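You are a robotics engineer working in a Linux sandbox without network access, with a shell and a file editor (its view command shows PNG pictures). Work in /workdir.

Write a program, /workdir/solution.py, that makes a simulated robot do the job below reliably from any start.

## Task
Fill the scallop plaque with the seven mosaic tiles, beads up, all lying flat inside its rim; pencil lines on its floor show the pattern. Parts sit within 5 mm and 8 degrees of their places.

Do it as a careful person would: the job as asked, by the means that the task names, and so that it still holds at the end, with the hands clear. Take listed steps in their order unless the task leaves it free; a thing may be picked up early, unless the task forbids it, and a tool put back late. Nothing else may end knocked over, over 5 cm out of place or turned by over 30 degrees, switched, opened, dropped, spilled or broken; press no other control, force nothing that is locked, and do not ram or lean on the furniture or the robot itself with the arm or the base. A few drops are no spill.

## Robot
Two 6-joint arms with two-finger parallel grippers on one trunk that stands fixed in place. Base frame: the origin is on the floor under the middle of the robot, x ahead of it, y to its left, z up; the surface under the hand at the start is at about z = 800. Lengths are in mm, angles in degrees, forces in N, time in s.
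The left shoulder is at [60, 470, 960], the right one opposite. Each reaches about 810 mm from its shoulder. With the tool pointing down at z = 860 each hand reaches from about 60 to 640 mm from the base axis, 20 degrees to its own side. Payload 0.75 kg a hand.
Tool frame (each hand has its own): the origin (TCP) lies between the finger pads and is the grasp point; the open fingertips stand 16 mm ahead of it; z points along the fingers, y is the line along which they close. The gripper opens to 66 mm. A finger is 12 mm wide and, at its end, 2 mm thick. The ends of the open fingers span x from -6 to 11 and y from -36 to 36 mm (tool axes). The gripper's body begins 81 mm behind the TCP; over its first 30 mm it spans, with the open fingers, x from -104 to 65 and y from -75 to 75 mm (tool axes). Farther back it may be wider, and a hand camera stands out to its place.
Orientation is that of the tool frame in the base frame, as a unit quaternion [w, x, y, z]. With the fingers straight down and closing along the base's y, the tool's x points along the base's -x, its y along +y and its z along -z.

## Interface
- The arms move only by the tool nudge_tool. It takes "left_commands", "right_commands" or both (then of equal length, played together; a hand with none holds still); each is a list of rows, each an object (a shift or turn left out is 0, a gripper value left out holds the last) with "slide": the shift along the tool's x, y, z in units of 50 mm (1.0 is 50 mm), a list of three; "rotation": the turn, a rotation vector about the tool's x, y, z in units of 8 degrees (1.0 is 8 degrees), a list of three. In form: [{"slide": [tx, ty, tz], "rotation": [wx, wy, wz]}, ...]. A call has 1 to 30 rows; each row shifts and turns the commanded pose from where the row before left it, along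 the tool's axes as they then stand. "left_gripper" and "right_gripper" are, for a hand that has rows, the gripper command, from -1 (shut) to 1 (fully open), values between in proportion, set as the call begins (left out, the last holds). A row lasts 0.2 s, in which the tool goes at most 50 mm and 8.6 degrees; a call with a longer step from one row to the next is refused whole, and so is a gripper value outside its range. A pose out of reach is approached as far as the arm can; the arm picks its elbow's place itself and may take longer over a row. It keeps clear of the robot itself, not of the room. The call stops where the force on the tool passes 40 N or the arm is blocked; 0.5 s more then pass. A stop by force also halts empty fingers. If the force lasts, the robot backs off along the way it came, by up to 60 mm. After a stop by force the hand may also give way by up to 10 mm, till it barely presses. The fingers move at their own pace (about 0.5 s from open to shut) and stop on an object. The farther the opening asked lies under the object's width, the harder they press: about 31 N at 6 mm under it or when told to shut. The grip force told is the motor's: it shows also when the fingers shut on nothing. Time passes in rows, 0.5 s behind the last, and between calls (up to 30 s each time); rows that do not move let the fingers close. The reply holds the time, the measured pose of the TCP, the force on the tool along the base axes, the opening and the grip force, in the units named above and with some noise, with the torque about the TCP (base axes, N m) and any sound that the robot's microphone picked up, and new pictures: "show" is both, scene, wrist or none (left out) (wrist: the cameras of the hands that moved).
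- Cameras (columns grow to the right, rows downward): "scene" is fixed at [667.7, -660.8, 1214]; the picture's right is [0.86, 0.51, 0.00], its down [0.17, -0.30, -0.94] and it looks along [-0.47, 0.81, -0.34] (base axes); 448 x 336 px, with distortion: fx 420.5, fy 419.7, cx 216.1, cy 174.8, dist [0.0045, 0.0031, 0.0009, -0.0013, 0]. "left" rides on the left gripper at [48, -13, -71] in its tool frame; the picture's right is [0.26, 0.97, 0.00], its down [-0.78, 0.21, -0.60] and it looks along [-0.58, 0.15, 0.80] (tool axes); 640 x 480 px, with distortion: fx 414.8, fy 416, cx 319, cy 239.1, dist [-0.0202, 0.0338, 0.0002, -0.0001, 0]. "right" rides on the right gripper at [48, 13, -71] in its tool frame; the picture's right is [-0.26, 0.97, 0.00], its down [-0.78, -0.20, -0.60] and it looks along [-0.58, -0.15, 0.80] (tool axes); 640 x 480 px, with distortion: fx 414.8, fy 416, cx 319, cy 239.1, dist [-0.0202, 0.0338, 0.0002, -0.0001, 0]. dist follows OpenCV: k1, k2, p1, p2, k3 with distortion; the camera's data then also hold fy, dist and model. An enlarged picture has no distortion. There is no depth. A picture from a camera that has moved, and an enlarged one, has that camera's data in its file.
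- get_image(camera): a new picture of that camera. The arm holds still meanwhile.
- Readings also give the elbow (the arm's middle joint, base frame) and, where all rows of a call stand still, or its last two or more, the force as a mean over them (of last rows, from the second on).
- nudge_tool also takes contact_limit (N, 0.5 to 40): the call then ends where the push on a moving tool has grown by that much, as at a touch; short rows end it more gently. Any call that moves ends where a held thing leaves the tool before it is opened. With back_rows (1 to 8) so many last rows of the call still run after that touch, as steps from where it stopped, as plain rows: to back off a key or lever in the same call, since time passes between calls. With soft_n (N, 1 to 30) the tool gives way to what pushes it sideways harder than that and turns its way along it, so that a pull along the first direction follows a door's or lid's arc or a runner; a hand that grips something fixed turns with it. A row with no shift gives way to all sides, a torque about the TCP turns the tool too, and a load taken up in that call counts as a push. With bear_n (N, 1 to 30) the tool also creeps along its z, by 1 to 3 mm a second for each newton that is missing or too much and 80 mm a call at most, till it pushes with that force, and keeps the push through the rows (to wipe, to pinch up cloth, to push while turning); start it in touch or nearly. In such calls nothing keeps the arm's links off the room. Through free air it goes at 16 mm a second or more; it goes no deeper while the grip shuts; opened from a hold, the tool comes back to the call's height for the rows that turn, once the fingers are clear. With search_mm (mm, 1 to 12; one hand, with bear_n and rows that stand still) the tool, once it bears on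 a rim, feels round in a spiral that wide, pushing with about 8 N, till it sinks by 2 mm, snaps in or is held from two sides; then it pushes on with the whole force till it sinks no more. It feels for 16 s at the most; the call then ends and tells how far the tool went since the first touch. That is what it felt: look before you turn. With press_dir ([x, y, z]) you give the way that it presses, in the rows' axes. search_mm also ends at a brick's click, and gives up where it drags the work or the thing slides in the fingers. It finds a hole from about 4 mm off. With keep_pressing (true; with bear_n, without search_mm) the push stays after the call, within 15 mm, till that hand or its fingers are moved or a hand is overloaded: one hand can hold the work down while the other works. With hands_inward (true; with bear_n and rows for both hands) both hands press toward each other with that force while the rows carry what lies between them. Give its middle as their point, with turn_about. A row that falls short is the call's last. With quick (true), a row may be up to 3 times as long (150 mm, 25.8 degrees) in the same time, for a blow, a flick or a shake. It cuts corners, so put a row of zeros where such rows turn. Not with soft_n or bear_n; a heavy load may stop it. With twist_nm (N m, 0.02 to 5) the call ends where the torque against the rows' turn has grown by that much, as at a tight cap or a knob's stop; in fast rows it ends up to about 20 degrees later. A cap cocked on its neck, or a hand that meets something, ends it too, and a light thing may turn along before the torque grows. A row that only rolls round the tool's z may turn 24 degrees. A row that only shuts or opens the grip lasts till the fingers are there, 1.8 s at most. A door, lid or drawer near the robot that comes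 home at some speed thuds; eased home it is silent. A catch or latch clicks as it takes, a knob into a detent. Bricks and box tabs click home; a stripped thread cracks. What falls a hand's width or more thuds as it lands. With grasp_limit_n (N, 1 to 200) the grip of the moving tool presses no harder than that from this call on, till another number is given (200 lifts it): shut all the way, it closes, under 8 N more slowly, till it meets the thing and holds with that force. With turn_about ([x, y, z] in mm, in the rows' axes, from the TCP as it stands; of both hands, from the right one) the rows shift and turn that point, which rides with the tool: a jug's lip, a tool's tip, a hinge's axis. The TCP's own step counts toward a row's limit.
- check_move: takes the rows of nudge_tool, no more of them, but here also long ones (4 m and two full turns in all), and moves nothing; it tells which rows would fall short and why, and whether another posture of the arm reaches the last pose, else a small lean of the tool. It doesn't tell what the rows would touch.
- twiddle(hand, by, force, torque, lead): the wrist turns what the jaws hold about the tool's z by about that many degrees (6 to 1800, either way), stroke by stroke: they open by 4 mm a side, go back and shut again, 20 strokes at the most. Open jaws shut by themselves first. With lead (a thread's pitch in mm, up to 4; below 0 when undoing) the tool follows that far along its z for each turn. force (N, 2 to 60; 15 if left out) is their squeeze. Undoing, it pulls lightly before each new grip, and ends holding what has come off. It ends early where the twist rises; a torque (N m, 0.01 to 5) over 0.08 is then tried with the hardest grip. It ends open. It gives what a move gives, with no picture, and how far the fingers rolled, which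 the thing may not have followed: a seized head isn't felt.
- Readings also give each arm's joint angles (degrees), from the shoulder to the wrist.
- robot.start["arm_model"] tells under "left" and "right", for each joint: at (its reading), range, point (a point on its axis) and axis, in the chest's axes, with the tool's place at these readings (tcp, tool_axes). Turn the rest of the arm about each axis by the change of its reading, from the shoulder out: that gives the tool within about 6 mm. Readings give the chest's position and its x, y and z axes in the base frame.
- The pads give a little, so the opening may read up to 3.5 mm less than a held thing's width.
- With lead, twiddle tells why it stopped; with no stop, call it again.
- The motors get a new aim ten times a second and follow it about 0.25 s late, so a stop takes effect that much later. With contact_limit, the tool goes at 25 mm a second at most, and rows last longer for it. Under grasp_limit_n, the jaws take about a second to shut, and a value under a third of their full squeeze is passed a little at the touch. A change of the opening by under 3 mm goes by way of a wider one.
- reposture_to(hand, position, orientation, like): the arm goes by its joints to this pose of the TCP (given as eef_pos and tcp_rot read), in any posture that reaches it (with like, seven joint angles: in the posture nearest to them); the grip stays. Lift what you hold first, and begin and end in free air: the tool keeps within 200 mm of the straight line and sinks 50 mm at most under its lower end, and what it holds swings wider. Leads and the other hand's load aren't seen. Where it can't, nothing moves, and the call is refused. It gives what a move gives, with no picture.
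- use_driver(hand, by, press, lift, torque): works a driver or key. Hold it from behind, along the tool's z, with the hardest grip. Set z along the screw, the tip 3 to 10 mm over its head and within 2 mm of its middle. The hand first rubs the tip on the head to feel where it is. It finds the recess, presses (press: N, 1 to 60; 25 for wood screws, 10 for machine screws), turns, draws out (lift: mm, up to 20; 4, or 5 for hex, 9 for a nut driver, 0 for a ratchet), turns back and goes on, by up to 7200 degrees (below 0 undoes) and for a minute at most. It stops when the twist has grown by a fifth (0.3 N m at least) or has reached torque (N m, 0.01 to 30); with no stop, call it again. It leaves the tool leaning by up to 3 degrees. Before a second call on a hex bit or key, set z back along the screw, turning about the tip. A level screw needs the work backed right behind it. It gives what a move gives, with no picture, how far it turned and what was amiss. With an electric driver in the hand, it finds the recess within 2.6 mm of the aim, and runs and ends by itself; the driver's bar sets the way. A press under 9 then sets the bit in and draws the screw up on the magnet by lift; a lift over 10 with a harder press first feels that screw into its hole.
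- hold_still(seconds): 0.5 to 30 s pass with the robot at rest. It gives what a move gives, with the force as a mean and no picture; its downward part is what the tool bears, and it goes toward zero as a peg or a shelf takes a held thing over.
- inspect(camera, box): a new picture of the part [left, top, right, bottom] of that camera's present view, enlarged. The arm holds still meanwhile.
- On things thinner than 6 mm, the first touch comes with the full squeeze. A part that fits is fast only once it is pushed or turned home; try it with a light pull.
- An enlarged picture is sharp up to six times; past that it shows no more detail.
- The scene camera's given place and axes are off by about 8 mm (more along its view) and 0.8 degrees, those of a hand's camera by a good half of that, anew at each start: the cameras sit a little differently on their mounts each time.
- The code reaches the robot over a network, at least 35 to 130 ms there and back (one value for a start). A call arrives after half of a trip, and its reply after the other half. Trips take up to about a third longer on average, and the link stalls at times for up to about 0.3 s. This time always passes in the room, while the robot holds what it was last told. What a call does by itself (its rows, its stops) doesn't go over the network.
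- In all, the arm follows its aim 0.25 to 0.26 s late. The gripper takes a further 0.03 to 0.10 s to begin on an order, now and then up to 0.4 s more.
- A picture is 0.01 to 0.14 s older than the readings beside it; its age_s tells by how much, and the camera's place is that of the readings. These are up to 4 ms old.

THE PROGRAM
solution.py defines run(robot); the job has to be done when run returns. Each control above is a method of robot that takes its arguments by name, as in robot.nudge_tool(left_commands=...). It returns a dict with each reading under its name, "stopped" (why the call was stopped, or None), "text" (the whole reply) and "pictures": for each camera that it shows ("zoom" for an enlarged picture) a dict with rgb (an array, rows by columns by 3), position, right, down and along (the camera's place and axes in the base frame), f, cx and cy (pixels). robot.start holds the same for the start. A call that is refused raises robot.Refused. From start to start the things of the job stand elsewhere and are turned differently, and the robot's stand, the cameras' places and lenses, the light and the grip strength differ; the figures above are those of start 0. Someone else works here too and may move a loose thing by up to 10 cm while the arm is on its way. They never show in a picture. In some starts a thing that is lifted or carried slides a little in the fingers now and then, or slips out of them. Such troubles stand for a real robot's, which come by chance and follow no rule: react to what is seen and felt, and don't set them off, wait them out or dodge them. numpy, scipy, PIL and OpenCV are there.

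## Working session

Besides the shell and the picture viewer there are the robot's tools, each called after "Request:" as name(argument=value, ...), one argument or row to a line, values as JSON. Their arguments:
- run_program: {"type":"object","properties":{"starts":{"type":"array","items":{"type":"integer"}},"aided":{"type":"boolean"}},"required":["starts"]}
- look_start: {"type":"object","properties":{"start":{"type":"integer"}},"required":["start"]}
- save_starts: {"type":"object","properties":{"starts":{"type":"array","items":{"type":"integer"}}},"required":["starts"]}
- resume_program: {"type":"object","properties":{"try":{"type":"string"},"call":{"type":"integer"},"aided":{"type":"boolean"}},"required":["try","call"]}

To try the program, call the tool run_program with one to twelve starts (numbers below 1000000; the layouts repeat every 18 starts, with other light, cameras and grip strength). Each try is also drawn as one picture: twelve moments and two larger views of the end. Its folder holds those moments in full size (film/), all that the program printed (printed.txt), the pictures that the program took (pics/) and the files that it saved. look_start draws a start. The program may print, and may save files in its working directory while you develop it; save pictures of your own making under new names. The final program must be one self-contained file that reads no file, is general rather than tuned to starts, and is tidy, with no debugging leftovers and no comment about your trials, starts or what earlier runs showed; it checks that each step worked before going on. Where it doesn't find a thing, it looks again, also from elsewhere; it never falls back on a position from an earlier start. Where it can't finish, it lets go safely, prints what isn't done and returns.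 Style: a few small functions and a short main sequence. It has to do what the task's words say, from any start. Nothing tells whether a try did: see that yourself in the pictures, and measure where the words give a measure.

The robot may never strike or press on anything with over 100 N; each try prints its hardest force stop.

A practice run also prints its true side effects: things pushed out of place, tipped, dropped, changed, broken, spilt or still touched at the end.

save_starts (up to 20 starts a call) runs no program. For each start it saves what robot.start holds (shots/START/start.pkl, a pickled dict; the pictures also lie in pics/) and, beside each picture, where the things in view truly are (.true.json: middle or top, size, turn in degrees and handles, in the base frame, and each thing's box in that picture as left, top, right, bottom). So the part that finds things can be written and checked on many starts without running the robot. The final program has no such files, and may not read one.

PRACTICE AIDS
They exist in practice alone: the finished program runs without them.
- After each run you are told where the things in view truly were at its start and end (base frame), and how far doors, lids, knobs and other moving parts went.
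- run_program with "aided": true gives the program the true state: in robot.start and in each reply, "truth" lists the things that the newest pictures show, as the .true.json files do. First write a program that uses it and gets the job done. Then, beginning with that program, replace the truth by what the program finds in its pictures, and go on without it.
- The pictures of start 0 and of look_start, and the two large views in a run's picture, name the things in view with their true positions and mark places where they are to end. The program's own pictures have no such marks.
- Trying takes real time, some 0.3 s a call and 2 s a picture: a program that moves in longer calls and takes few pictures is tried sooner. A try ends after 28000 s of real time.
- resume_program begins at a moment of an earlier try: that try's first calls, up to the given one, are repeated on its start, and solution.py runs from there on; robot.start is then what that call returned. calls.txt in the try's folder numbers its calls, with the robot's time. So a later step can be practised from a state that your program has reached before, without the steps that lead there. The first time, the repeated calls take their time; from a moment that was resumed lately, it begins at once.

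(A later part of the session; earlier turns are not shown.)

View /workdir/dev/m2.png

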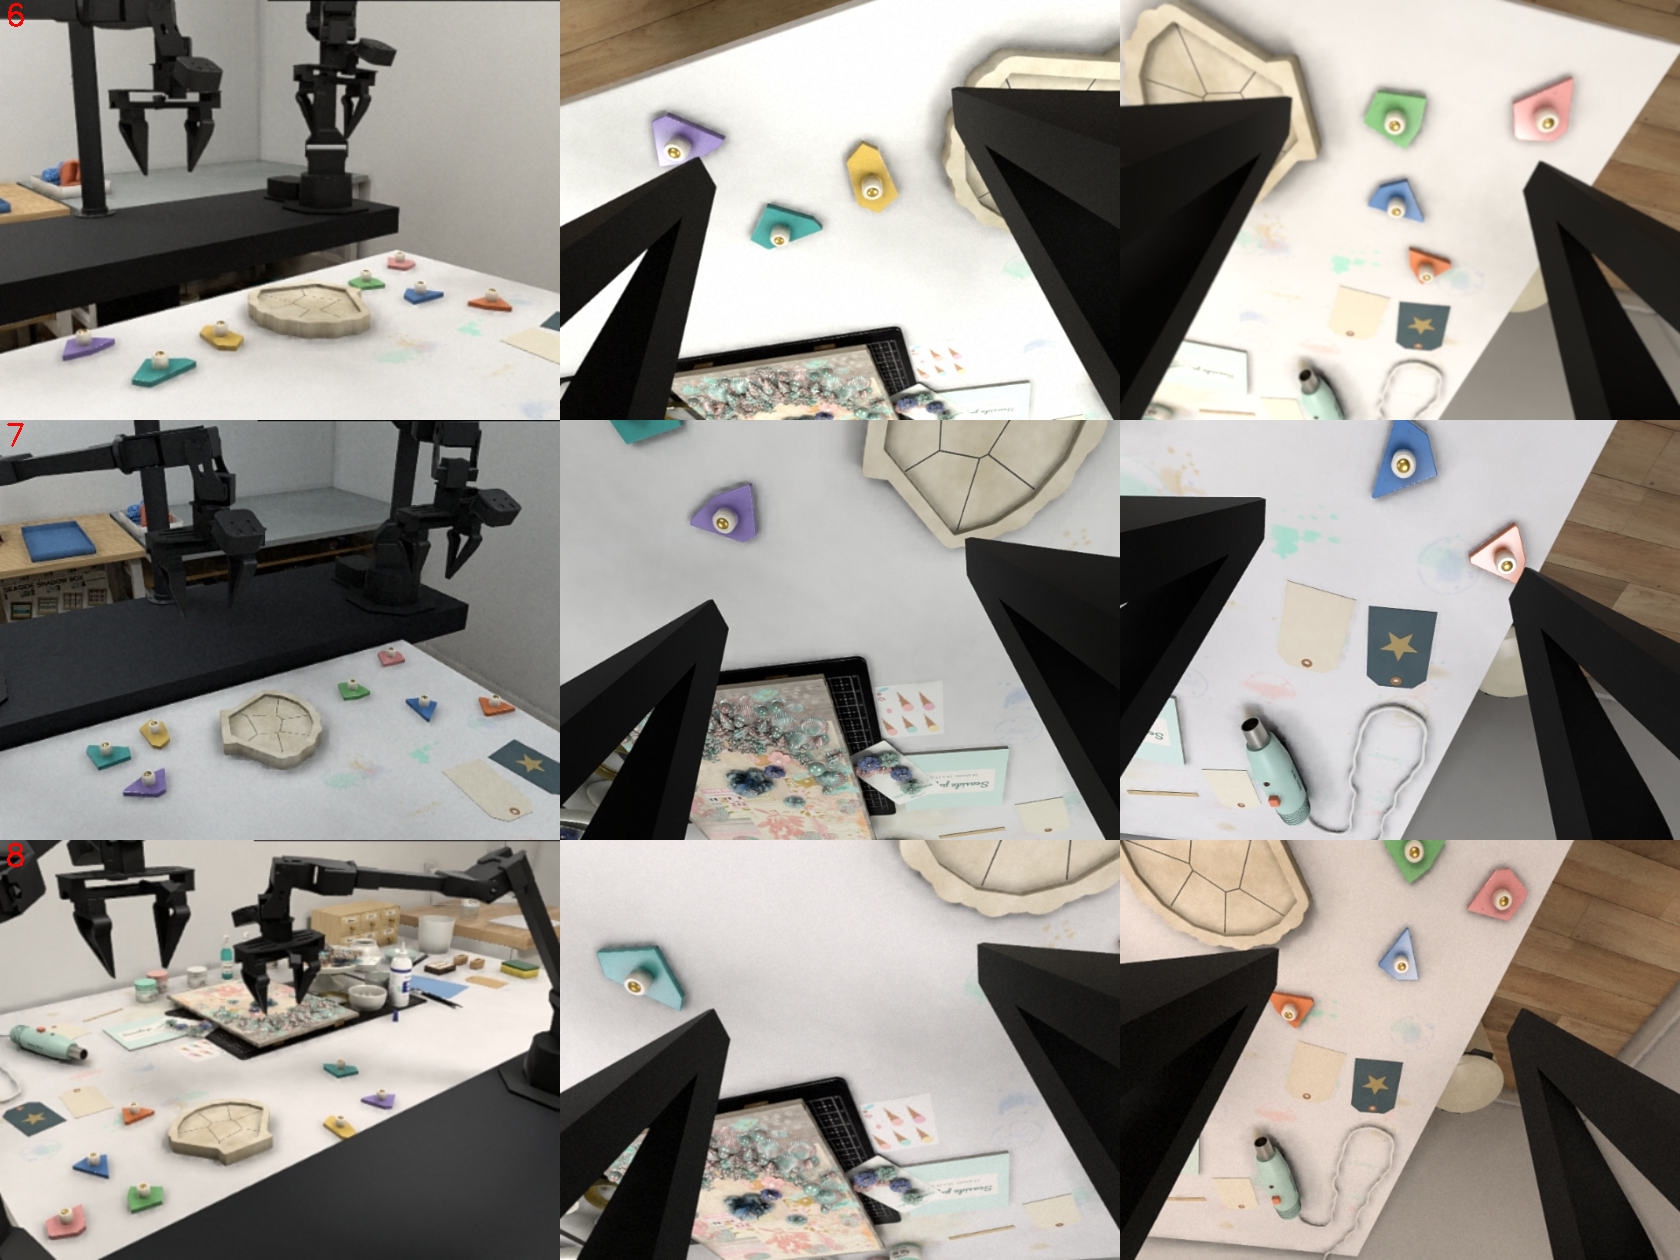

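```bash
cd /workdir; cat > dev/base.py <<'E'
import pickle, time
import numpy as np, cv2
from scipy.spatial.transform import Rotation as Rot
np.set_printoptions(precision=2, suppress=True, linewidth=200)
DOWN = np.diag([-1., 1., -1.])
def Rz(a): return Rot.from_euler('z', a, degrees=True).as_matrix()
def rv(v): return Rot.from_rotvec(v, degrees=True).as_matrix()
def pose(r, h):
    q = r[h+'_tcp_rot']
    return np.array(r[h+'_eef_pos'], float), Rot.from_quat([q[1], q[2], q[3], q[0]]).as_matrix()
def rows_between(p0, R0, p1, R1, step=30., turn=7.):
    w = Rot.from_matrix(R0.T @ R1).as_rotvec(degrees=True)
    n = int(max(1, np.ceil(np.linalg.norm(p1-p0)/step), np.ceil(np.linalg.norm(w)/turn)))
    rows = []; R = R0
    for i in range(n):
        rows.append({'slide': list(map(float, R.T @ (p1-p0)/n/50)), 'rotation': list(map(float, w/n/8))})
        R = R @ rv(w/n)
    return rows
LOG = []
class Arm:
    def __init__(s, robot, h):
        s.robot, s.h = robot, h
        s.r = robot.start
        s.p, s.R = pose(s.r, h)
    def go(s, p, R, tag='', step=30., still=0, **kw):
        p = np.array(p, float)
        rows = rows_between(s.p, s.R, p, R, step) + [{}]*still
        if 'grip' in kw: kw[s.h+'_gripper'] = kw.pop('grip')
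        while rows:
            part, rows = rows[:30], rows[30:]
            k = dict(kw)
            if rows: k.pop('show', None)
            s.r = s.robot.nudge_tool(**{s.h+'_commands': part}, **k)
        s.p, s.R = p, R
        q, Q = pose(s.r, s.h)
        print(tag, s.h, 't', s.r['t'], 'cmd', p, 'err', q-p, 'rot', Rot.from_matrix(Q @ R.T).as_rotvec(degrees=True), 'F', s.r[s.h+'_contact_force'], 'gap', s.r[s.h+'_finger_gap'], s.r['stopped'])
        LOG.append(dict(tag=tag, h=s.h, cmd=(p, R), r=s.r))
        return s.r
def save():
    pickle.dump(LOG, open('log.pkl', 'wb'))
def truth(r, key):
    return [t for t in r['truth'] if key in t['name']][0]
E
cat dev/base.py > solution.py; cat >> solution.py <<'E'
def run(robot):
    print(robot.start['truth'])
    L, R_ = Arm(robot, 'left'), Arm(robot, 'right')
    T = {t['name'].split()[0]: t for t in robot.start['truth']}
    for i in range(3): R_.go(R_.p, R_.R, 'still')
    R_.go([300, -250, 1020], DOWN, 'away')
    c = np.array(T['scallop']['centre'])
    cam = np.array([48, -13, -71.]); along = np.array([-0.58, 0.15, 0.80])
    def look(A, c, d, yaw, tilt, tag, zoom=None):
        sg = 1 if A.h == 'left' else -1
        R = Rz(yaw) @ DOWN @ rv([0, tilt, 0])
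        ray = np.array([-0.42, 0.13*sg, 0.90])
        p = c - R @ (cam*[1, sg, 1] + ray*d)
        r = A.go(p, R, tag, show='wrist')
        pic = r['pictures'][A.h]
        if zoom:
            z = robot.inspect(camera=A.h, box=zoom)
            LOG.append(dict(tag=tag+'_zoom', h=A.h, r=z))
    for yaw, tilt, d in [(0, 0, 330), (0, 25, 330), (-60, 25, 330), (-120, 25, 330), (-120, 0, 300), (-60, 0, 300), (40, 0, 300), (40, 25, 300)]:
        look(L, c, d, yaw, tilt, 'plaque', [140, 20, 500, 290])
    save()
E
```

```text
(no output)
```

Request:
run_program(
  starts=[0],
  aided=true,
)

```text
start 0: the program ran to its end; ended at 20 s after 20 calls; force stops 0; side effects: none; picture: runs/003_start0/film.png
truly, at the start (base frame, mm): scallop plaque middle [423.0, 157.0, 811.0], turned 7.0 degrees; yellow mosaic tile middle [404.0, 8.0, 812.0], turned 39.0 degrees; teal mosaic tile middle [312.0, -146.0, 812.0], turned -21.0 degrees; pink mosaic tile middle [536.0, 437.0, 812.0], turned 65.0 degrees; blue mosaic tile middle [412.0, 355.0, 812.0], turned -22.0 degrees; purple mosaic tile middle [444.0, -137.0, 812.0], turned -1.0 degrees; green mosaic tile middle [313.0, 304.0, 812.0], turned 2.0 degrees; orange mosaic tile middle [389.0, 439.0, 812.0], turned 1.0 degrees; cream chipboard tag middle [655.0, 300.0, 801.0], turned -94.0 degrees; dark tag with a powdered star middle [655.0, 395.0, 801.0], turned -81.0 degrees
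truly, at the end (base frame, mm): scallop plaque middle [423.0, 157.0, 811.0], turned 7.0 degrees; yellow mosaic tile middle [404.0, 8.0, 812.0], turned 39.0 degrees; teal mosaic tile middle [312.0, -146.0, 812.0], turned -21.0 degrees; pink mosaic tile middle [536.0, 437.0, 812.0], turned 65.0 degrees; blue mosaic tile middle [412.0, 355.0, 812.0], turned -22.0 degrees; purple mosaic tile middle [444.0, -137.0, 812.0], turned -1.0 degrees; green mosaic tile middle [313.0, 304.0, 812.0], turned 2.0 degrees; orange mosaic tile middle [389.0, 439.0, 812.0], turned 1.0 degrees; cream chipboard tag middle [655.0, 300.0, 801.0], turned -94.0 degrees; glue cap middle [560.0, -450.0, 813.0], turned -90.0 degrees; dark tag with a powdered star middle [655.0, 395.0, 801.0], turned -81.0 degrees; printed sheet of ice creams middle [712.0, 17.0, 801.0], its own corners [[663.0, 59.0, 800.0], [661.0, -21.0, 800.0], [761.0, -24.0, 800.0], [763.0, 56.0, 800.0]], 100% lying open; pearl middle [658.0, -446.0, 829.0], turned 18.0 degrees
: [51.0, 54.0, 24.0], 'yaw': 65.0, 'tilt': 0, 'foot_top_z': [800.0, 824.0]}, {'name': 'blue mosaic tile', 'centre': [412.0, 355.0, 812.0], 'size': [58.0, 51.0, 24.0], 'yaw': -22.0, 'tilt': 0, 'foot_top_z': [800.0, 824.0]}, {'name': 'purple mosaic tile', 'centre': [444.0, -137.0, 812.0], 'size': [59.0, 51.0, 24.0], 'yaw': -1.0, 'tilt': 0, 'foot_top_z': [800.0, 824.0]}, {'name': 'green mosaic tile', 'centre': [313.0, 304.0, 812.0], 'size': [53.0, 52.0, 24.0], 'yaw': 2.0, 'tilt': 0, 'foot_top_z': [800.0, 824.0]}, {'name': 'orange mosaic tile', 'centre': [389.0, 439.0, 812.0], 'size': [58.0, 48.0, 24.0], 'yaw': 1.0, 'tilt': 0, 'foot_top_z': [800.0, 824.0]}, {'name': 'cream chipboard tag', 'centre': [655.0, 300.0, 801.0], 'size': [70.0, 110.0, 1.0], 'yaw':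 -94.0, 'tilt': 0, 'foot_top_z': [800.0, 801.0]}, {'name': 'dark tag with a powdered star', 'centre': [655.0, 395.0, 801.0], 'size': [70.0, 110.0, 1.0], 'yaw': -81.0, 'tilt': 0, 'foot_top_z': [800.0, 801.0]}]
still right t 0.8 cmd [ 289.6    5.  1012.8] err [ 0.   0.3 -0.8] rot [0. 0. 0.] F [5.3, 12.0, 5.1] gap 66.1 None
still right t 1.6 cmd [ 289.6    5.  1012.8] err [ 0.   0.2 -1. ] rot [0. 0. 0.] F [5.0, 10.4, 5.0] gap 66.1 None
still right t 2.5 cmd [ 289.6    5.  1012.8] err [-0.1  0.2 -1.1] rot [0. 0. 0.] F [4.0, 10.0, 5.3] gap 66.1 None
away right t 4.9 cmd [ 300. -250. 1020.] err [ 2.2  1.3 -1.7] rot [-0.11  0.34 -0.11] F [6.2, 5.3, 3.2] gap 66.1 None
plaque left t 7.0 cmd [ 332.4  127.1 1037. ] err [-0.6  3.5  3.8] rot [ 0.23 -0.23  0.23] F [-5.8, 8.0, -5.3] gap 66.1 None
plaque left t 8.4 cmd [ 436.4   127.1  1054.11] err [-29.7   -0.2   -3.11] rot [ 0.22 -7.39 -0.05] F [-11.5, 9.2, -6.4] gap 66.1 None
plaque left t 9.4 cmd [ 403.81  130.45 1054.11] err [ 2.49 -1.85 -4.61] rot [-3.66 -6.36 57.33] F [-10.0, 8.7, -4.2] gap 66.1 None
plaque left t 10.6 cmd [ 390.41  160.35 1054.11] err [ 12.59 -30.95 -15.01] rot [ -6.52  -4.78 110.5 ] F [8.6, -7.4, 3.5] gap 66.1 None
plaque left t 12.3 cmd [ 439.48  237.55 1010.  ] err [-120.98  -89.45  -27.  ] rot [ -5.54  -4.9  109.76] F [6.6, -7.7, 1.5] gap 66.1 None
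plaque left t 14.9 cmd [ 361.48  211.55 1010.  ] err [   2.82 -124.85  -11.8 ] rot [ -7.22  -4.98 109.61] F [-6.7, 8.6, -4.0] gap 66.1 None
plaque left t 18.2 cmd [ 379.96   86.95 1010.  ] err [78.74 50.75 -0.3 ] rot [-6.23 -5.41 93.36] F [-11.2, 10.1, -5.1] gap 66.1 None
plaque left t 19.9 cmd [ 449.98  145.7  1024.32] err [-51.68  55.9  -16.12] rot [-4.65 -5.35 94.08] F [6.0, -6.3, 0.9] gap 66.1 None
```

```bash
cd /workdir; ls runs/003_start0 runs/003_start0/pics; cut -c1-250 runs/003_start0/calls.txt | head -30; python3 -c "
import pickle
L=pickle.load(open('runs/003_start0/log.pkl','rb'))
for l in L[4:10]:
    print(l['tag'], [k for k in l['r'] if 'left' not in k and 'right' not in k]); print('\n'.join(x for x in l['r']['text'].split('\n') if not x.startswith('right'))[:900]); print()
print({k:v for k,v in L[5]['r']['pictures']['zoom'].items() if k!='rgb'}, L[5]['r']['pictures']['zoom']['rgb'].shape)
"
```

```text
runs/003_start0:
calls.txt
film
film.png
log.pkl
pics
printed.txt
solution.py

runs/003_start0/pics:
000_left.json
000_left.png
000_right.json
000_right.png
000_scene.json
000_scene.png
005_left.json
005_left.png
007_zoom.json
007_zoom.png
008_left.json
008_left.png
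009_zoom.json
009_zoom.png
010_left.json
010_left.png
011_zoom.json
011_zoom.png
012_left.json
012_left.png
013_zoom.json
013_zoom.png
014_left.json
014_left.png
016_zoom.json
016_zoom.png
017_left.json
017_left.png
018_zoom.json
018_zoom.png
019_left.json
019_left.png
021_zoom.json
021_zoom.png
022_left.json
022_left.png
023_zoom.json
023_zoom.png
1 0.8 s nudge_tool
2 1.6 s nudge_tool
3 2.5 s nudge_tool
4 4.9 s nudge_tool
5 7.0 s nudge_tool
6 7.1 s inspect
7 8.4 s nudge_tool
8 8.6 s inspect
9 9.4 s nudge_tool
10 9.6 s inspect
11 10.6 s nudge_tool
12 10.8 s inspect
13 12.3 s nudge_tool
14 12.4 s inspect
15 14.9 s nudge_tool
16 15.0 s inspect
17 18.2 s nudge_tool
18 18.4 s inspect
19 19.9 s nudge_tool
20 20.1 s inspect
plaque ['stopped', 'text', 't', 'chest position', 'chest axes', 'truth', 'pictures']
t: 7.0
left_eef_pos: [331.8, 130.6, 1040.8]
left_tcp_rot: [0.002, -0.002, 1.0, 0.002]
left_contact_force: [-5.8, 8.0, -5.3]
left_wrist_torque: [-0.19, -0.09, -0.03]
left_finger_gap: 66.1
left_grasp_force: 0.1
left_joint angles: [51.4, 15.0, 0.0, 73.9, -0.2, 91.2, 51.5]
left_elbow: [144.0, 363.9, 1234.2]
left joints allow a turn about the tool's z of: [220.0, -120.0]
chest position: [-0.1, -0.1, 960.0]
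chest axes: [[1.0, 0.0, 0.0], [0.0, 1.0, 0.0], [0.0, 0.0, 1.0]]

plaque_zoom ['stopped', 'text', '1.77 times; it has an f, cx and cy of its own', 'truth', 'pictures']
1.77 times; it has an f, cx and cy of its own

plaque ['stopped', 'text', 't', 'chest position', 'chest axes', 'truth', 'pictures']
t: 8.4
left_eef_pos: [406.7, 126.9, 1051.0]
left_tcp_rot: [-0.153, 0.0, 0.988, 0.002]
left_contact_force: [-11.5, 9.2, -6.4]
left_wrist_torque: [-0.08, -0.16, 0.04]
left_finger_gap: 66.1
left_grasp_force: 0.1
left_joint angles: [40.2, 44.9, 0.0, 23.4, 13.6, 124.7, 46.6]
left_elbow: [254.0, 306.0, 1130.0]
left hand out of reach, approached as far as the arm can: row 3 (row 3: joint 5 at its end (1 is at the shoulder); short by 3.0 mm and 1.0 degrees)
left joints allow a turn about the tool's z of: [220.0, -120.0]
chest position: [-0.1, -0.1, 960.0]
chest axes: [[1.0, 0.0, 0.0], [0.0, 1.0, 0.0], [0.0, 0.0, 1.0]]

plaque_zoom ['stopped', 'text', '1.77 times; it has an f, cx and cy of its own', 'truth', 'pictures']
1.77 times; it has an f, cx and cy of its own

plaque ['stopped', 'text', 't', 'chest position', 'chest axes', 'truth', 'pictures']
t: 9.4
left_eef_pos: [406.3, 128.6, 1049.5]
left_tcp_rot: [-0.156, 0.022, 0.987, 0.005]
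left_contact_force: [-10.0, 8.7, -4.2]
left_wrist_torque: [-0.19, -0.07, 0.05]
left_finger_gap: 66.1
left_grasp_force: 0.1
left_joint angles: [40.2, 45.7, 0.0, 22.2, 13.3, 125.9, 44.1]
left_elbow: [255.8, 304.8, 1127.0]
left hand out of reach, approached as far as the arm can: row 1 (row 1: joint 5 at its end (1 is at the shoulder); short by 1.0 mm and 3.0 degrees)
left joints allow a turn about the tool's z of: [210.0, -130.0]
chest position: [-0.1, -0.1, 960.0]
chest axes: [[1.0, 0.0, 0.0], [0.0, 1.0, 0.0], [0.0, 0.0, 1.0]]

plaque_zoom ['stopped', 'text', '1.77 times; it has an f, cx and cy of its own', 'truth', 'pictures']
1.77 times; it has an f, cx and cy of its own

{'position': array([ 283.7,  117. , 1111.7]), 'right': array([-0.2592,  0.9658,  0.002 ]), 'down': array([0.7725, 0.2059, 0.6008]), 'along': array([ 0.5798,  0.1572, -0.7994]), 'f': 735.2, 'cx': 318.1, 'cy': 389.1, 'age_s': 0.102} (480, 640, 3)
```

```bash
cd /workdir; cat > dev/mg.py <<'E'
import sys,cv2,numpy as np
out,cols=sys.argv[1],int(sys.argv[2])
w=640
fs=sys.argv[3:]
if fs[0].isdigit(): w=int(fs[0]); fs=fs[1:]
ims=[]
for f in fs:
    im=cv2.imread(f); im=cv2.resize(im,(w,w*3//4),interpolation=cv2.INTER_AREA); cv2.putText(im,f.split('/')[-1][:-4],(5,w*3//4-8),0,0.6,(0,0,255),2); ims.append(im)
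while len(ims)%cols: ims.append(ims[0]*0)
cv2.imwrite(out,np.vstack([np.hstack(ims[i:i+cols]) for i in range(0,len(ims),cols)]))
E
python3 dev/mg.py dev/v.png 2 runs/003_start0/pics/{005_left,007_zoom,009_zoom,021_zoom}.png
```

```text
(no output)
```

View /workdir/dev/v.png

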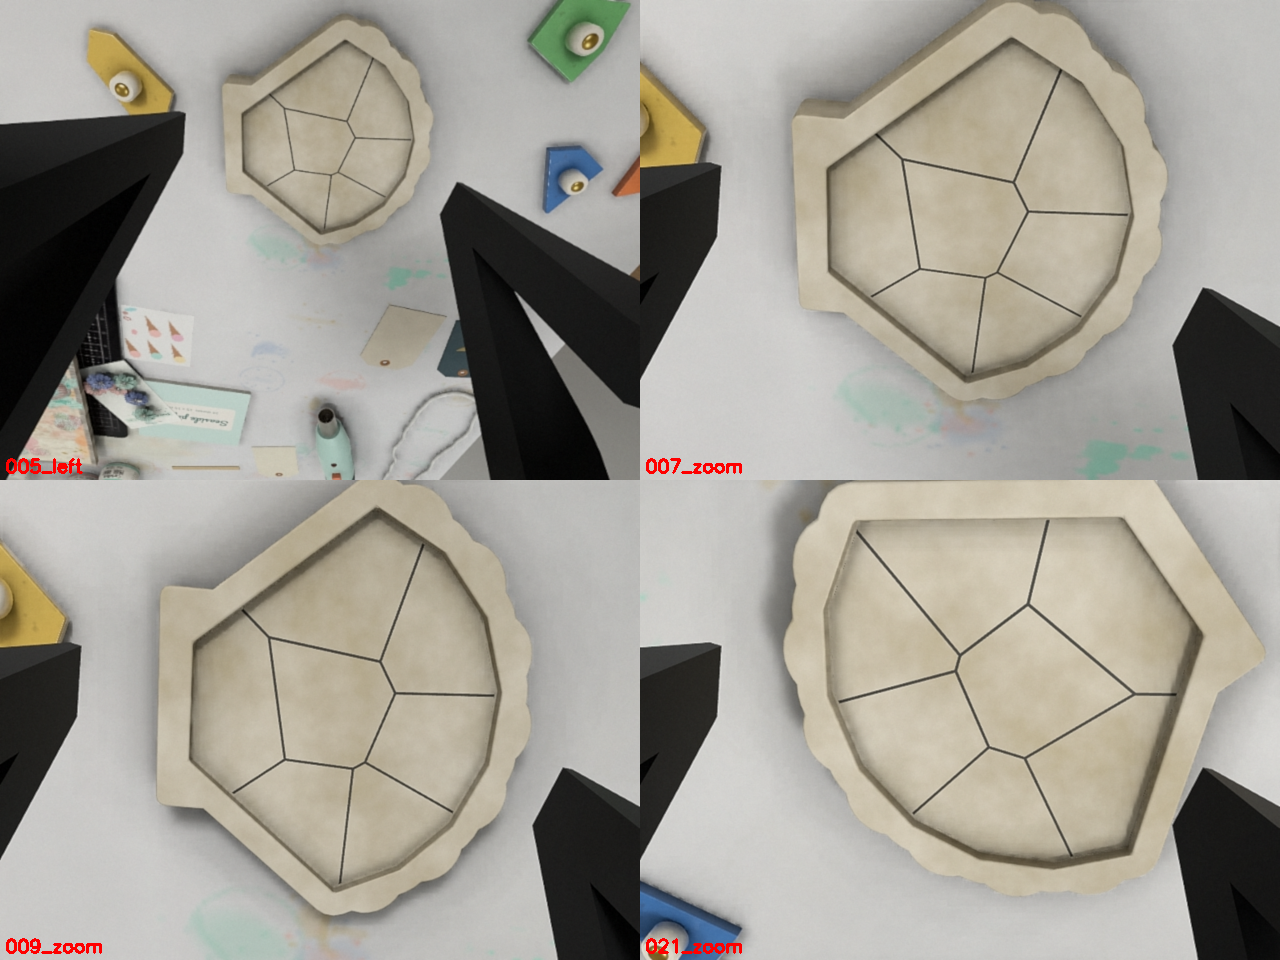

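```bash
cd /workdir; cat >> dev/base.py <<'E'
UP, OFF, FORE, HAND = 305.94, np.radians(11.31), 300., 200.
def ry(a): c, s = np.cos(a), np.sin(a); return np.array([[c,0,s],[0,1,0],[-s,0,c]])
def rz(a): c, s = np.cos(a), np.sin(a); return np.array([[c,-s,0],[s,c,0],[0,0,1]])
def fk(h, q):
    sg = -1 if h == 'left' else 1
    q = np.radians(q); S = np.array([60, -470*sg, 960.])
    A = rz(sg*q[0]); e = S + A @ ry(q[1]+OFF) @ [0,0,UP]
    B = A @ ry(q[1]+q[2]); w = e + B @ [0,0,FORE]
    R = B @ rz(sg*q[3]) @ ry(q[4]) @ rz(sg*q[5])
    return w + R[:,2]*HAND, R
def ik(h, p, R):
    sg = -1 if h == 'left' else 1
    w = p - R[:,2]*HAND - [60, -470*sg, 960.]
    az = np.arctan2(w[1], w[0]); r = np.hypot(w[0], w[1]); d = np.linalg.norm(w)
    c = (d*d-UP*UP-FORE*FORE)/(2*UP*FORE)
    if abs(c) > 1: return None
    b = np.arccos(c); a = np.arctan2(r, w[2]) - np.arctan2(FORE*np.sin(b), UP+FORE*c)
    M = (rz(az) @ ry(a+b)).T @ R
    q5 = np.arctan2(M[1,2], M[0,2]); q6 = np.arccos(np.clip(M[2,2],-1,1)); q7 = np.arctan2(M[2,1], -M[2,0])
    return np.degrees([sg*az, a-OFF, b+OFF, sg*q5, q6, sg*q7])
LO = np.array([-175,-104,14,-175,-105,-175]); HI = np.array([175,70,178,175,126,175])
def feasible(h, p, R, m=3):
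    q = ik(h, p, R)
    return q is not None and (q > LO+m).all() and (q < HI-m).all()
E
cd dev; python3 -c "
from base import *
import json
L=pickle.load(open('../runs/003_start0/log.pkl','rb'))
for l in L:
    r=l['r']
    if 't' not in r: continue
    h=l['h']; q=np.delete(r[h+'_joint angles'],2); p,R=pose(r,h); P,Q=fk(h,q)
    print(h,P-p,Rot.from_matrix(Q@R.T).as_rotvec(degrees=True), ik(h,p,R)-q)
for s in range(18):
    t={}
    for c in ('scene','left','right'):
        for x in json.load(open(f'../shots/{s}/pics/000_{c}.true.json'))['things']: t[x['name']]=x
    print(s,' | '.join('%s %d/%d'%(n[:3],np.hypot(x['centre'][0]-60,x['centre'][1]-470),np.hypot(x['centre'][0]-60,x['centre'][1]+470)) for n,x in t.items() if 'tile' in n or 'plaque' in n))
"
```

```text
right [-0.09  0.24 -0.48] [0.04 0.14 0.1 ] [ 0.03 -0.07  0.03 -0.14  0.01  0.11]
right [-0.2   0.12 -0.79] [-0.05  0.18  0.1 ] [ 0.03 -0.12  0.06 -0.14 -0.07  0.1 ]
right [ 0.05  0.43 -0.7 ] [0.04 0.14 0.1 ] [ 0.04 -0.15  0.13 -0.14 -0.01  0.11]
right [ 0.32  0.31 -0.05] [0.06 0.01 0.08] [ 0.03 -0.06  0.06 -0.05  0.03  0.12]
left [ 0.26 -0.28 -0.79] [-0.03  0.14 -0.12] [ 0.06 -0.12  0.03 -0.12  0.03  0.18]
left [-0.22 -0.32 -0.52] [-0.08  0.04 -0.08] [-0.02  0.17 -0.44 -0.04  0.28  0.11]
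left [ 0.26 -0.26 -0.25] [-0.01  0.04 -0.06] [ 0.   -0.33  0.58 -0.07 -0.28 -0.02]
left [ 0.11 -0.23 -0.63] [ 0.09  0.18 -0.08] [-0.   -0.47  0.71 -0.09 -0.45 -0.03]
left [ 0.23 -0.41 -0.42] [ 0.06  0.03 -0.06] [-0.01 -0.14  0.11  0.01 -0.03  0.05]
left [ 0.24 -0.59 -0.18] [-0.09  0.01 -0.04] [ 0.01 -0.08  0.1  -0.07  0.06  0.04]
left [ 0.25 -0.48  0.1 ] [-0.09 -0.03 -0.19] [ 0.   -0.05  0.09 -0.07  0.05  0.19]
left [-0.04 -0.74 -0.17] [-0.04 -0.01 -0.06] [-0.07 -0.07  0.04 -0.01  0.06 -0.02]
0 sca 479/724 | yel 576/588 | tea 665/410 | pin 477/1024 | blu 370/896 | pur 718/508 | gre 302/814 | ora 330/966
1 sca 484/776 | yel 639/604 | tea 651/458 | pin 322/893 | blu 473/951 | pur 545/553 | gre 357/733 | ora 471/1037
2 sca 416/647 | yel 688/509 | tea 654/395 | pin 278/865 | blu 411/860 | pur 539/484 | gre 425/961 | ora 503/771
3 sca 565/690 | yel 641/544 | tea 818/420 | pin 543/877 | blu 685/739 | pur 848/529 | gre 415/807 | ora 505/944
4 sca 469/610 | yel 672/363 | tea 809/385 | pin 265/784 | blu 405/816 | pur 661/463 | gre 566/731 | ora 434/920
5 sca 486/634 | yel 687/498 | tea 813/464 | pin 466/815 | blu 340/832 | pur 705/404 | gre 638/767 | ora 251/895
6 sca 602/663 | yel 708/555 | tea 811/525 | pin 386/863 | blu 552/837 | pur 792/407 | gre 481/767 | ora 606/931
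7 sca 554/547 | yel 674/363 | tea 749/312 | pin 243/810 | blu 417/796 | pur 754/403 | gre 385/692 | ora 419/925
8 sca 496/608 | yel 588/419 | tea 795/404 | pin 263/853 | blu 382/817 | pur 714/326 | gre 317/746 | ora 542/764
9 sca 415/664 | yel 641/532 | tea 695/423 | pin 229/821 | blu 541/718 | pur 530/497 | gre 302/910 | ora 464/822
10 sca 497/692 | yel 756/410 | tea 776/563 | pin 359/907 | blu 655/818 | pur 680/496 | gre 567/855 | ora 462/942
11 sca 545/824 | yel 654/732 | tea 822/560 | pin 405/1030 | blu 487/958 | pur 644/560 | gre 386/901 | ora 579/1026
12 sca 542/658 | yel 733/515 | tea 887/520 | pin 384/903 | blu 576/856 | pur 666/442 | gre 440/809 | ora 514/905
13 sca 556/598 | yel 517/489 | tea 801/391 | pin 281/888 | blu 381/817 | pur 702/468 | gre 333/736 | ora 505/813
14 sca 453/653 | yel 634/431 | tea 673/536 | pin 260/779 | blu 529/774 | pur 538/475 | gre 323/942 | ora 360/833
15 sca 478/742 | yel 712/594 | tea 687/449 | pin 309/967 | blu 399/1000 | pur 580/617 | gre 350/894 | ora 458/946
16 sca 431/638 | yel 631/563 | tea 690/340 | pin 231/872 | blu 457/874 | pur 595/485 | gre 293/789 | ora 343/884
17 sca 440/740 | yel 598/583 | tea 765/507 | pin 236/896 | blu 427/933 | pur 560/498 | gre 567/804 | ora 350/973
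```

```bash
cd /workdir; cat dev/base.py > solution.py; cat >> solution.py <<'E'
def run(robot):
    L, R_ = Arm(robot, 'left'), Arm(robot, 'right')
    T = {t['name'].split()[0]: t for t in robot.start['truth']}
    cam = np.array([48, -13, -71.])
    def look(A, c, d, yaw, tilt, tag, zoom=None):
        sg = 1 if A.h == 'left' else -1
        az = np.degrees(np.arctan2(c[1]-470*sg, c[0]-60))
        R = Rz(az+yaw) @ DOWN @ rv([0, tilt, 0])
        ray = np.array([-0.42, 0.13*sg, 0.90])
        p = c - R @ (cam*[1, sg, 1] + ray*d)
        if not feasible(A.h, p, R): print('skip', tag, yaw, tilt); return
        r = robot.reposture_to(hand=A.h, position=list(map(float, p)), orientation=list(map(float, Rot.from_matrix(R).as_quat()[[3,0,1,2]])))
        A.p, A.R = p, R
        r = A.go(p, R, tag, show='wrist')
        if zoom:
            z = robot.inspect(camera=A.h, box=zoom)
            LOG.append(dict(tag=tag+'_zoom', h=A.h, r=z))
    R_.go([250, -300, 1020], DOWN, 'away')
    c = np.array(T['scallop']['centre'])
    for yaw, tilt, d in [(0, 25, 280), (0, 0, 280), (60, 0, 280), (120, 0, 280), (150, 25, 280), (60, 25, 280), (-60, 25, 280), (-60, 0, 280), (-120, 0, 280), (-160, 0, 280), (-120, 20, 280)]:
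        look(L, c, d, yaw, tilt, 'plaque', [110, 0, 530, 315])
    for n in ['blue', 'orange', 'green', 'pink']:
        for yaw, tilt in [(0, 25), (0, 0), (120, 0), (-120, 0), (-60, -12)]:
            look(L, np.array(T[n]['centre']), 190, yaw, tilt, n, [180, 50, 460, 260])
    L.go([300, 400, 1050], DOWN, 'away')
    for n in ['yellow', 'purple', 'teal']:
        for yaw, tilt in [(0, 20), (0, 0), (120, 0), (-120, 0), (-60, -12)]:
            look(R_, np.array(T[n]['centre']), 190, yaw, tilt, n, [180, 50, 460, 260])
    save()
E
```

```text
(no output)
```

Request:
run_program(
  starts=[14],
  aided=true,
)

```text
start 14: the program ran to its end; ended at 131 s after 131 calls; force stops 0; side effects: none; picture: runs/004_start14/film.png
truly, at the start (base frame, mm): scallop plaque middle [346.0, 118.0, 811.0], turned -91.0 degrees; yellow mosaic tile middle [305.0, -115.0, 812.0], turned 168.0 degrees; teal mosaic tile middle [437.0, -88.0, 812.0], turned 63.0 degrees; pink mosaic tile middle [245.0, 287.0, 812.0], turned -38.0 degrees; blue mosaic tile middle [496.0, 170.0, 812.0], turned 64.0 degrees; purple mosaic tile middle [249.0, -34.0, 812.0], turned 73.0 degrees; green mosaic tile middle [379.0, 417.0, 812.0], turned -75.0 degrees; orange mosaic tile middle [378.0, 300.0, 812.0], turned -98.0 degrees; dark tag with a powdered star middle [605.0, 395.0, 801.0], turned -81.0 degrees; cream chipboard tag middle [605.0, 300.0, 801.0], turned -94.0 degrees
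truly, at the end (base frame, mm): scallop plaque middle [346.0, 118.0, 811.0], turned -91.0 degrees; yellow mosaic tile middle [305.0, -115.0, 812.0], turned 168.0 degrees; teal mosaic tile middle [437.0, -88.0, 812.0], turned 63.0 degrees; pink mosaic tile middle [245.0, 287.0, 812.0], turned -38.0 degrees; blue mosaic tile middle [496.0, 170.0, 812.0], turned 64.0 degrees; purple mosaic tile middle [249.0, -34.0, 812.0], turned 73.0 degrees; green mosaic tile middle [379.0, 417.0, 812.0], turned -75.0 degrees; orange mosaic tile middle [378.0, 300.0, 812.0], turned -98.0 degrees; pale pink flower middle [698.0, -165.0, 827.0], turned -90.0 degrees; periwinkle daisy middle [743.0, -50.0, 818.0], turned -61.0 degrees; violet flower on the panel middle [728.0, -182.0, 828.0], turned -90.0 degrees; mint daisy middle [746.0, -22.0, 813.0], turned -61.0 degrees; blush flower middle [767.0, -61.0, 813.0], turned -61.0 degrees; dark tag with a powdered star middle [605.0, 395.0, 801.0], turned -81.0 degrees; blush flower middle [769.0, -32.0, 808.0], turned -61.0 degrees; collage panel middle [765.0, -224.0, 826.0], turned -90.0 degrees
5.5, 0.3] gap 65.9 None
pink left t 74.2 cmd [214.16 301.05 912.  ] err [-0.36  0.85 -3.9 ] rot [0.9  0.99 0.13] F [6.0, -4.6, 0.4] gap 65.9 None
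pink left t 77.3 cmd [248.25 253.27 912.  ] err [-3.05  4.33 -3.6 ] rot [0.47 0.51 0.15] F [-3.2, 4.9, -0.3] gap 65.9 None
pink left t 82.1 cmd [272.58 306.68 912.  ] err [-0.68 -0.28 -6.4 ] rot [ 1.01  1.06 -0.02] F [4.6, -5.3, -1.3] gap 65.9 None
pink left t 84.2 cmd [246.84 340.17 903.2 ] err [-1.24  0.13 -3.9 ] rot [ 0.5   0.96 -0.53] F [7.1, -3.6, 0.4] gap 65.9 None
away left t 88.1 cmd [ 300.  400. 1050.] err [-3.2 -0.3 -4.3] rot [ 0.    0.46 -0.34] F [-5.8, 1.1, -4.9] gap 65.9 None
yellow right t 90.6 cmd [ 297.82 -104.8   916.85] err [-0.82 -3.1  -5.65] rot [-0.8  0.4 -0.1] F [-5.5, -8.9, -1.4] gap 65.9 None
yellow right t 92.8 cmd [ 277.31 -134.53  912.  ] err [ -0.91  -2.27 -14.3 ] rot [-2.13  1.34 -0.21] F [5.9, 9.1, -1.5] gap 65.9 None
yellow right t 96.0 cmd [ 335.76 -129.22  912.  ] err [-2.46 -2.58 -5.9 ] rot [-0.78  0.49 -0.32] F [-6.4, -6.6, -0.2] gap 65.9 None
yellow right t 100.7 cmd [301.94 -81.25 912.  ] err [-0.74 -3.65 -6.  ] rot [-0.97  0.61  0.35] F [-4.4, -7.9, -1.8] gap 65.9 None
yellow right t 102.8 cmd [254.21 -99.17 903.2 ] err [ -0.51  -3.13 -16.  ] rot [-1.98  0.7  -0.44] F [3.2, 8.3, -1.8] gap 65.9 None
purple right t 105.5 cmd [239.98 -25.38 916.85] err [ 0.22 -3.02 -5.85] rot [-0.88  0.08 -0.17] F [-4.9, -13.8, -1.1] gap 65.9 None
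purple right t 107.8 cmd [225.62 -58.52 912.  ] err [  0.18  -2.78 -17.4 ] rot [-2.38  0.91 -0.07] F [4.1, 9.9, -0.9] gap 65.9 None
purple right t 111.1 cmd [281.93 -41.99 912.  ] err [-2.73 -2.51 -6.2 ] rot [-0.69  0.08 -0.38] F [-4.8, -9.3, -0.8] gap 65.9 None
purple right t 115.8 cmd [239.45  -1.49 912.  ] err [ 0.15 -3.51 -6.  ] rot [-0.97  0.36  0.2 ] F [-3.5, -10.5, -1.9] gap 65.9 None
purple right t 118.0 cmd [196.11 -28.31 903.2 ] err [ -0.11  -3.49 -18.3 ] rot [-2.18  0.61 -0.45] F [2.7, 10.5, -1.3] gap 65.9 None
skip teal 0 20
teal right t 120.5 cmd [ 406.34 -102.42  912.  ] err [-3.24 -2.08 -6.3 ] rot [-0.69  0.46 -0.2 ] F [-7.7, -7.5, -0.9] gap 65.9 None
teal right t 123.7 cmd [ 464.82 -107.35  912.  ] err [-3.02 -1.65 -7.7 ] rot [-0.61  0.66 -0.2 ] F [-10.8, -9.1, -1.2] gap 65.9 None
teal right t 128.4 cmd [439.85 -54.24 912.  ] err [-0.55 -2.76 -7.7 ] rot [-0.75  0.72  0.15] F [-8.6, -9.1, -1.5] gap 65.9 None
teal right t 130.7 cmd [389.74 -63.58 903.2 ] err [ -1.64  -3.42 -24.3 ] rot [-2.3   1.53 -0.2 ] F [8.0, 10.1, -1.0] gap 65.9 None
```

```bash
cd /workdir; python3 - <<'E'
import pickle,cv2,numpy as np
L=pickle.load(open('runs/004_start14/log.pkl','rb'))
Z=[l for l in L if l['tag'].endswith('zoom')]
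print([(i,l['tag']) for i,l in enumerate(Z)])
ims=[cv2.resize(l['r']['pictures']['zoom']['rgb'],(320,240),interpolation=cv2.INTER_AREA) for l in Z if 'plaque' not in l['tag']]
while len(ims)%5: ims.append(ims[0]*0)
cv2.imwrite('dev/v.png',np.vstack([np.hstack(ims[i:i+5]) for i in range(0,len(ims),5)])[...,::-1])
import sys; sys.path.insert(0,'dev')
from base import *
for l in L:
    if 'cmd' not in l: continue
    h=l['h']; qc=ik(h,*l['cmd']); q=ik(h,*pose(l['r'],h))
    print(l['tag'],h,qc.round(0),q-qc)
E
```

```text
[(0, 'plaque_zoom'), (1, 'plaque_zoom'), (2, 'plaque_zoom'), (3, 'plaque_zoom'), (4, 'plaque_zoom'), (5, 'plaque_zoom'), (6, 'plaque_zoom'), (7, 'plaque_zoom'), (8, 'plaque_zoom'), (9, 'plaque_zoom'), (10, 'blue_zoom'), (11, 'blue_zoom'), (12, 'blue_zoom'), (13, 'blue_zoom'), (14, 'orange_zoom'), (15, 'orange_zoom'), (16, 'orange_zoom'), (17, 'orange_zoom'), (18, 'orange_zoom'), (19, 'green_zoom'), (20, 'green_zoom'), (21, 'green_zoom'), (22, 'green_zoom'), (23, 'green_zoom'), (24, 'pink_zoom'), (25, 'pink_zoom'), (26, 'pink_zoom'), (27, 'pink_zoom'), (28, 'pink_zoom'), (29, 'yellow_zoom'), (30, 'yellow_zoom'), (31, 'yellow_zoom'), (32, 'yellow_zoom'), (33, 'yellow_zoom'), (34, 'purple_zoom'), (35, 'purple_zoom'), (36, 'purple_zoom'), (37, 'purple_zoom'), (38, 'purple_zoom'), (39, 'teal_zoom'), (40, 'teal_zoom'), (41, 'teal_zoom'), (42, 'teal_zoom')]
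away right [ 42. -19. 117.   0.  82.  42.] [-0.12  0.32 -0.29  0.49  0.   -0.42]
plaque left [54.  6. 96. -0. 78.  3.] [-0.03  0.08  0.96 -0.16  0.1   0.35]
plaque left [60. 17. 80. -0. 83. 69.] [-0.26  0.23  0.75  0.02  0.04 -0.52]
plaque left [ 56.  32.  56.  -0.  92. 125.] [ 0.19  0.13  1.17  0.01 -0.62 -0.09]
plaque left [ 41.   7.  96.  19.  59. 133.] [ 0.18  2.13 -0.07 -0.19  0.25 -0.23]
plaque left [ 43.  37.  49.  21. 109.  56.] [-0.12  0.58  0.47 -0.34 -0.13  0.39]
plaque left [ 62.  28.  65. -19. 104. -51.] [-0.13  2.67 -0.28  0.12  0.26  0.28]
plaque left [ 44.   9.  91.  -0.  79. -67.] [ 0.25  2.16 -0.1  -0.25  0.35  0.17]
plaque left [  42.   23.   70.   -0.   86. -129.] [ 0.08  0.37  0.68  0.03 -0.08  0.16]
plaque left [  46.   33.   55.   -0.   92. -165.] [-0.12  0.26  0.97 -0.09 -0.25  0.18]
plaque left [  57.    9.   91.  -19.   72. -109.] [-0.24  2.04  0.12  0.32 -0.07 -0.22]
blue left [36. 31. 73. -0. 76.  1.] [ 0.3   0.11  1.1  -0.33 -0.37  0.11]
blue left [ 37.  46.  47.  -0.  87. 122.] [-0.11  0.3   0.93 -0.06 -0.31 -0.35]
blue left [  31.   40.   58.   -0.   82. -124.] [ 0.2   2.75  0.01 -0.13  0.07  0.51]
blue left [ 25.  28.  81.  12.  67. -73.] [ 0.26  2.49  0.05 -0.41 -0.   -0.1 ]
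orange left [30. 25. 87.  1. 93.  1.] [ 0.01  2.22  0.01 -0.09 -0.24  0.04]
orange left [ 30.   1. 118.  -0.  61.   2.] [-0.14  1.8  -0.13  0.04  0.11  0.06]
orange left [ 31.  11. 105.  -0.  64. 123.] [-0.08  0.24  0.68 -0.2  -0.14  0.08]
orange left [  23.    8.  109.   -0.   63. -125.] [ 0.13  1.86 -0.02 -0.13  0.03  0.25]
orange left [ 14.  -0. 123.  14.  55. -82.] [ 0.27  1.97 -0.49 -0.41  0.61 -0.08]
green left [11. 18. 97.  1. 90.  1.] [ 0.18  0.13  0.76  0.09 -0.39  0.06]
green left [ 12.  -5. 126.  -0.  60.   2.] [-0.05  1.59 -0.12 -0.04  0.16 -0.13]
green left [ 13.   5. 113.  -0.  62. 124.] [-0.24 -0.    0.94 -0.05 -0.22 -0.42]
green left [   4.    2.  117.   -0.   61. -126.] [ 0.36  1.84 -0.2  -0.2   0.16  0.46]
green left [ -6.  -6. 130.  14.  54. -84.] [ 0.25  1.53 -0.13 -0.25  0.25 -0.07]
pink left [ 47.   8. 113.   1.  85.   2.] [-0.17 -0.05  0.82 -0.02 -0.43 -0.19]
pink left [ 48. -17. 137.  -0.  59.   3.] [-0.18  1.22 -0.22  0.14  0.33 -0.13]
pink left [ 49.  -6. 126.  -0.  59. 124.] [-0.16 -0.12  0.94  0.09 -0.13 -0.06]
pink left [  38.   -9.  130.   -0.   59. -127.] [ 0.25  1.58 -0.23 -0.18  0.1   0.32]
pink left [ 24. -18. 141.  14.  55. -88.] [ 0.14  1.09 -0.09 -0.08  0.14 -0.32]
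away left [ 16. -21. 113.  -0.  88.  16.] [ 0.17 -0.24  1.02  0.13 -0.34 -0.18]
yellow right [57. 33. 71.  0. 96.  1.] [-0.09  0.34  0.74 -0.09 -0.19  0.03]
yellow right [ 57.  13. 102.   0.  65.   2.] [-0.05  2.26 -0.29 -0.03  0.55  0.17]
yellow right [  51.   20.   91.    0.   69. -124.] [ 0.09  0.36  0.66 -0.12 -0.1   0.45]
yellow right [ 58.  24.  86.   0.  71. 123.] [-0.16  0.49  0.43  0.    0.23 -0.51]
yellow right [ 68.  15. 102. -13.  60.  79.] [-0.04  2.1   0.18 -0.14 -0.09  0.49]
purple right [ 68.  43.  53.   0. 104.   1.] [-0.07  0.24  0.88 -0.22 -0.27  0.13]
purple right [68. 21. 90.  0. 69.  2.] [-0.13  2.39 -0.21 -0.05  0.37 -0.04]
purple right [  63.   28.   78.    0.   74. -124.] [ 0.25  0.13  1.02 -0.26 -0.5   0.71]
purple right [ 69.  32.  72.   0.  76. 122.] [-0.15  0.4   0.5  -0.02  0.14 -0.35]
purple right [ 78.  22.  90. -13.  64.  76.] [-0.13  2.18  0.16  0.13 -0.02  0.28]
teal right [47. 33. 70.  0. 77.  1.] [ 0.16  0.14  1.01 -0.14 -0.33  0.39]
teal right [  42.   42.   54.    0.   84. -124.] [ 0.09  0.18  1.15 -0.01 -0.44  0.29]
teal right [ 48.  48.  43.   0.  89. 122.] [-0.16  0.49  0.55  0.02 -0.   -0.31]
teal right [ 55.  34.  71. -12.  71.  73.] [-0.04  2.66  0.03 -0.06  0.1   0.16]
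```

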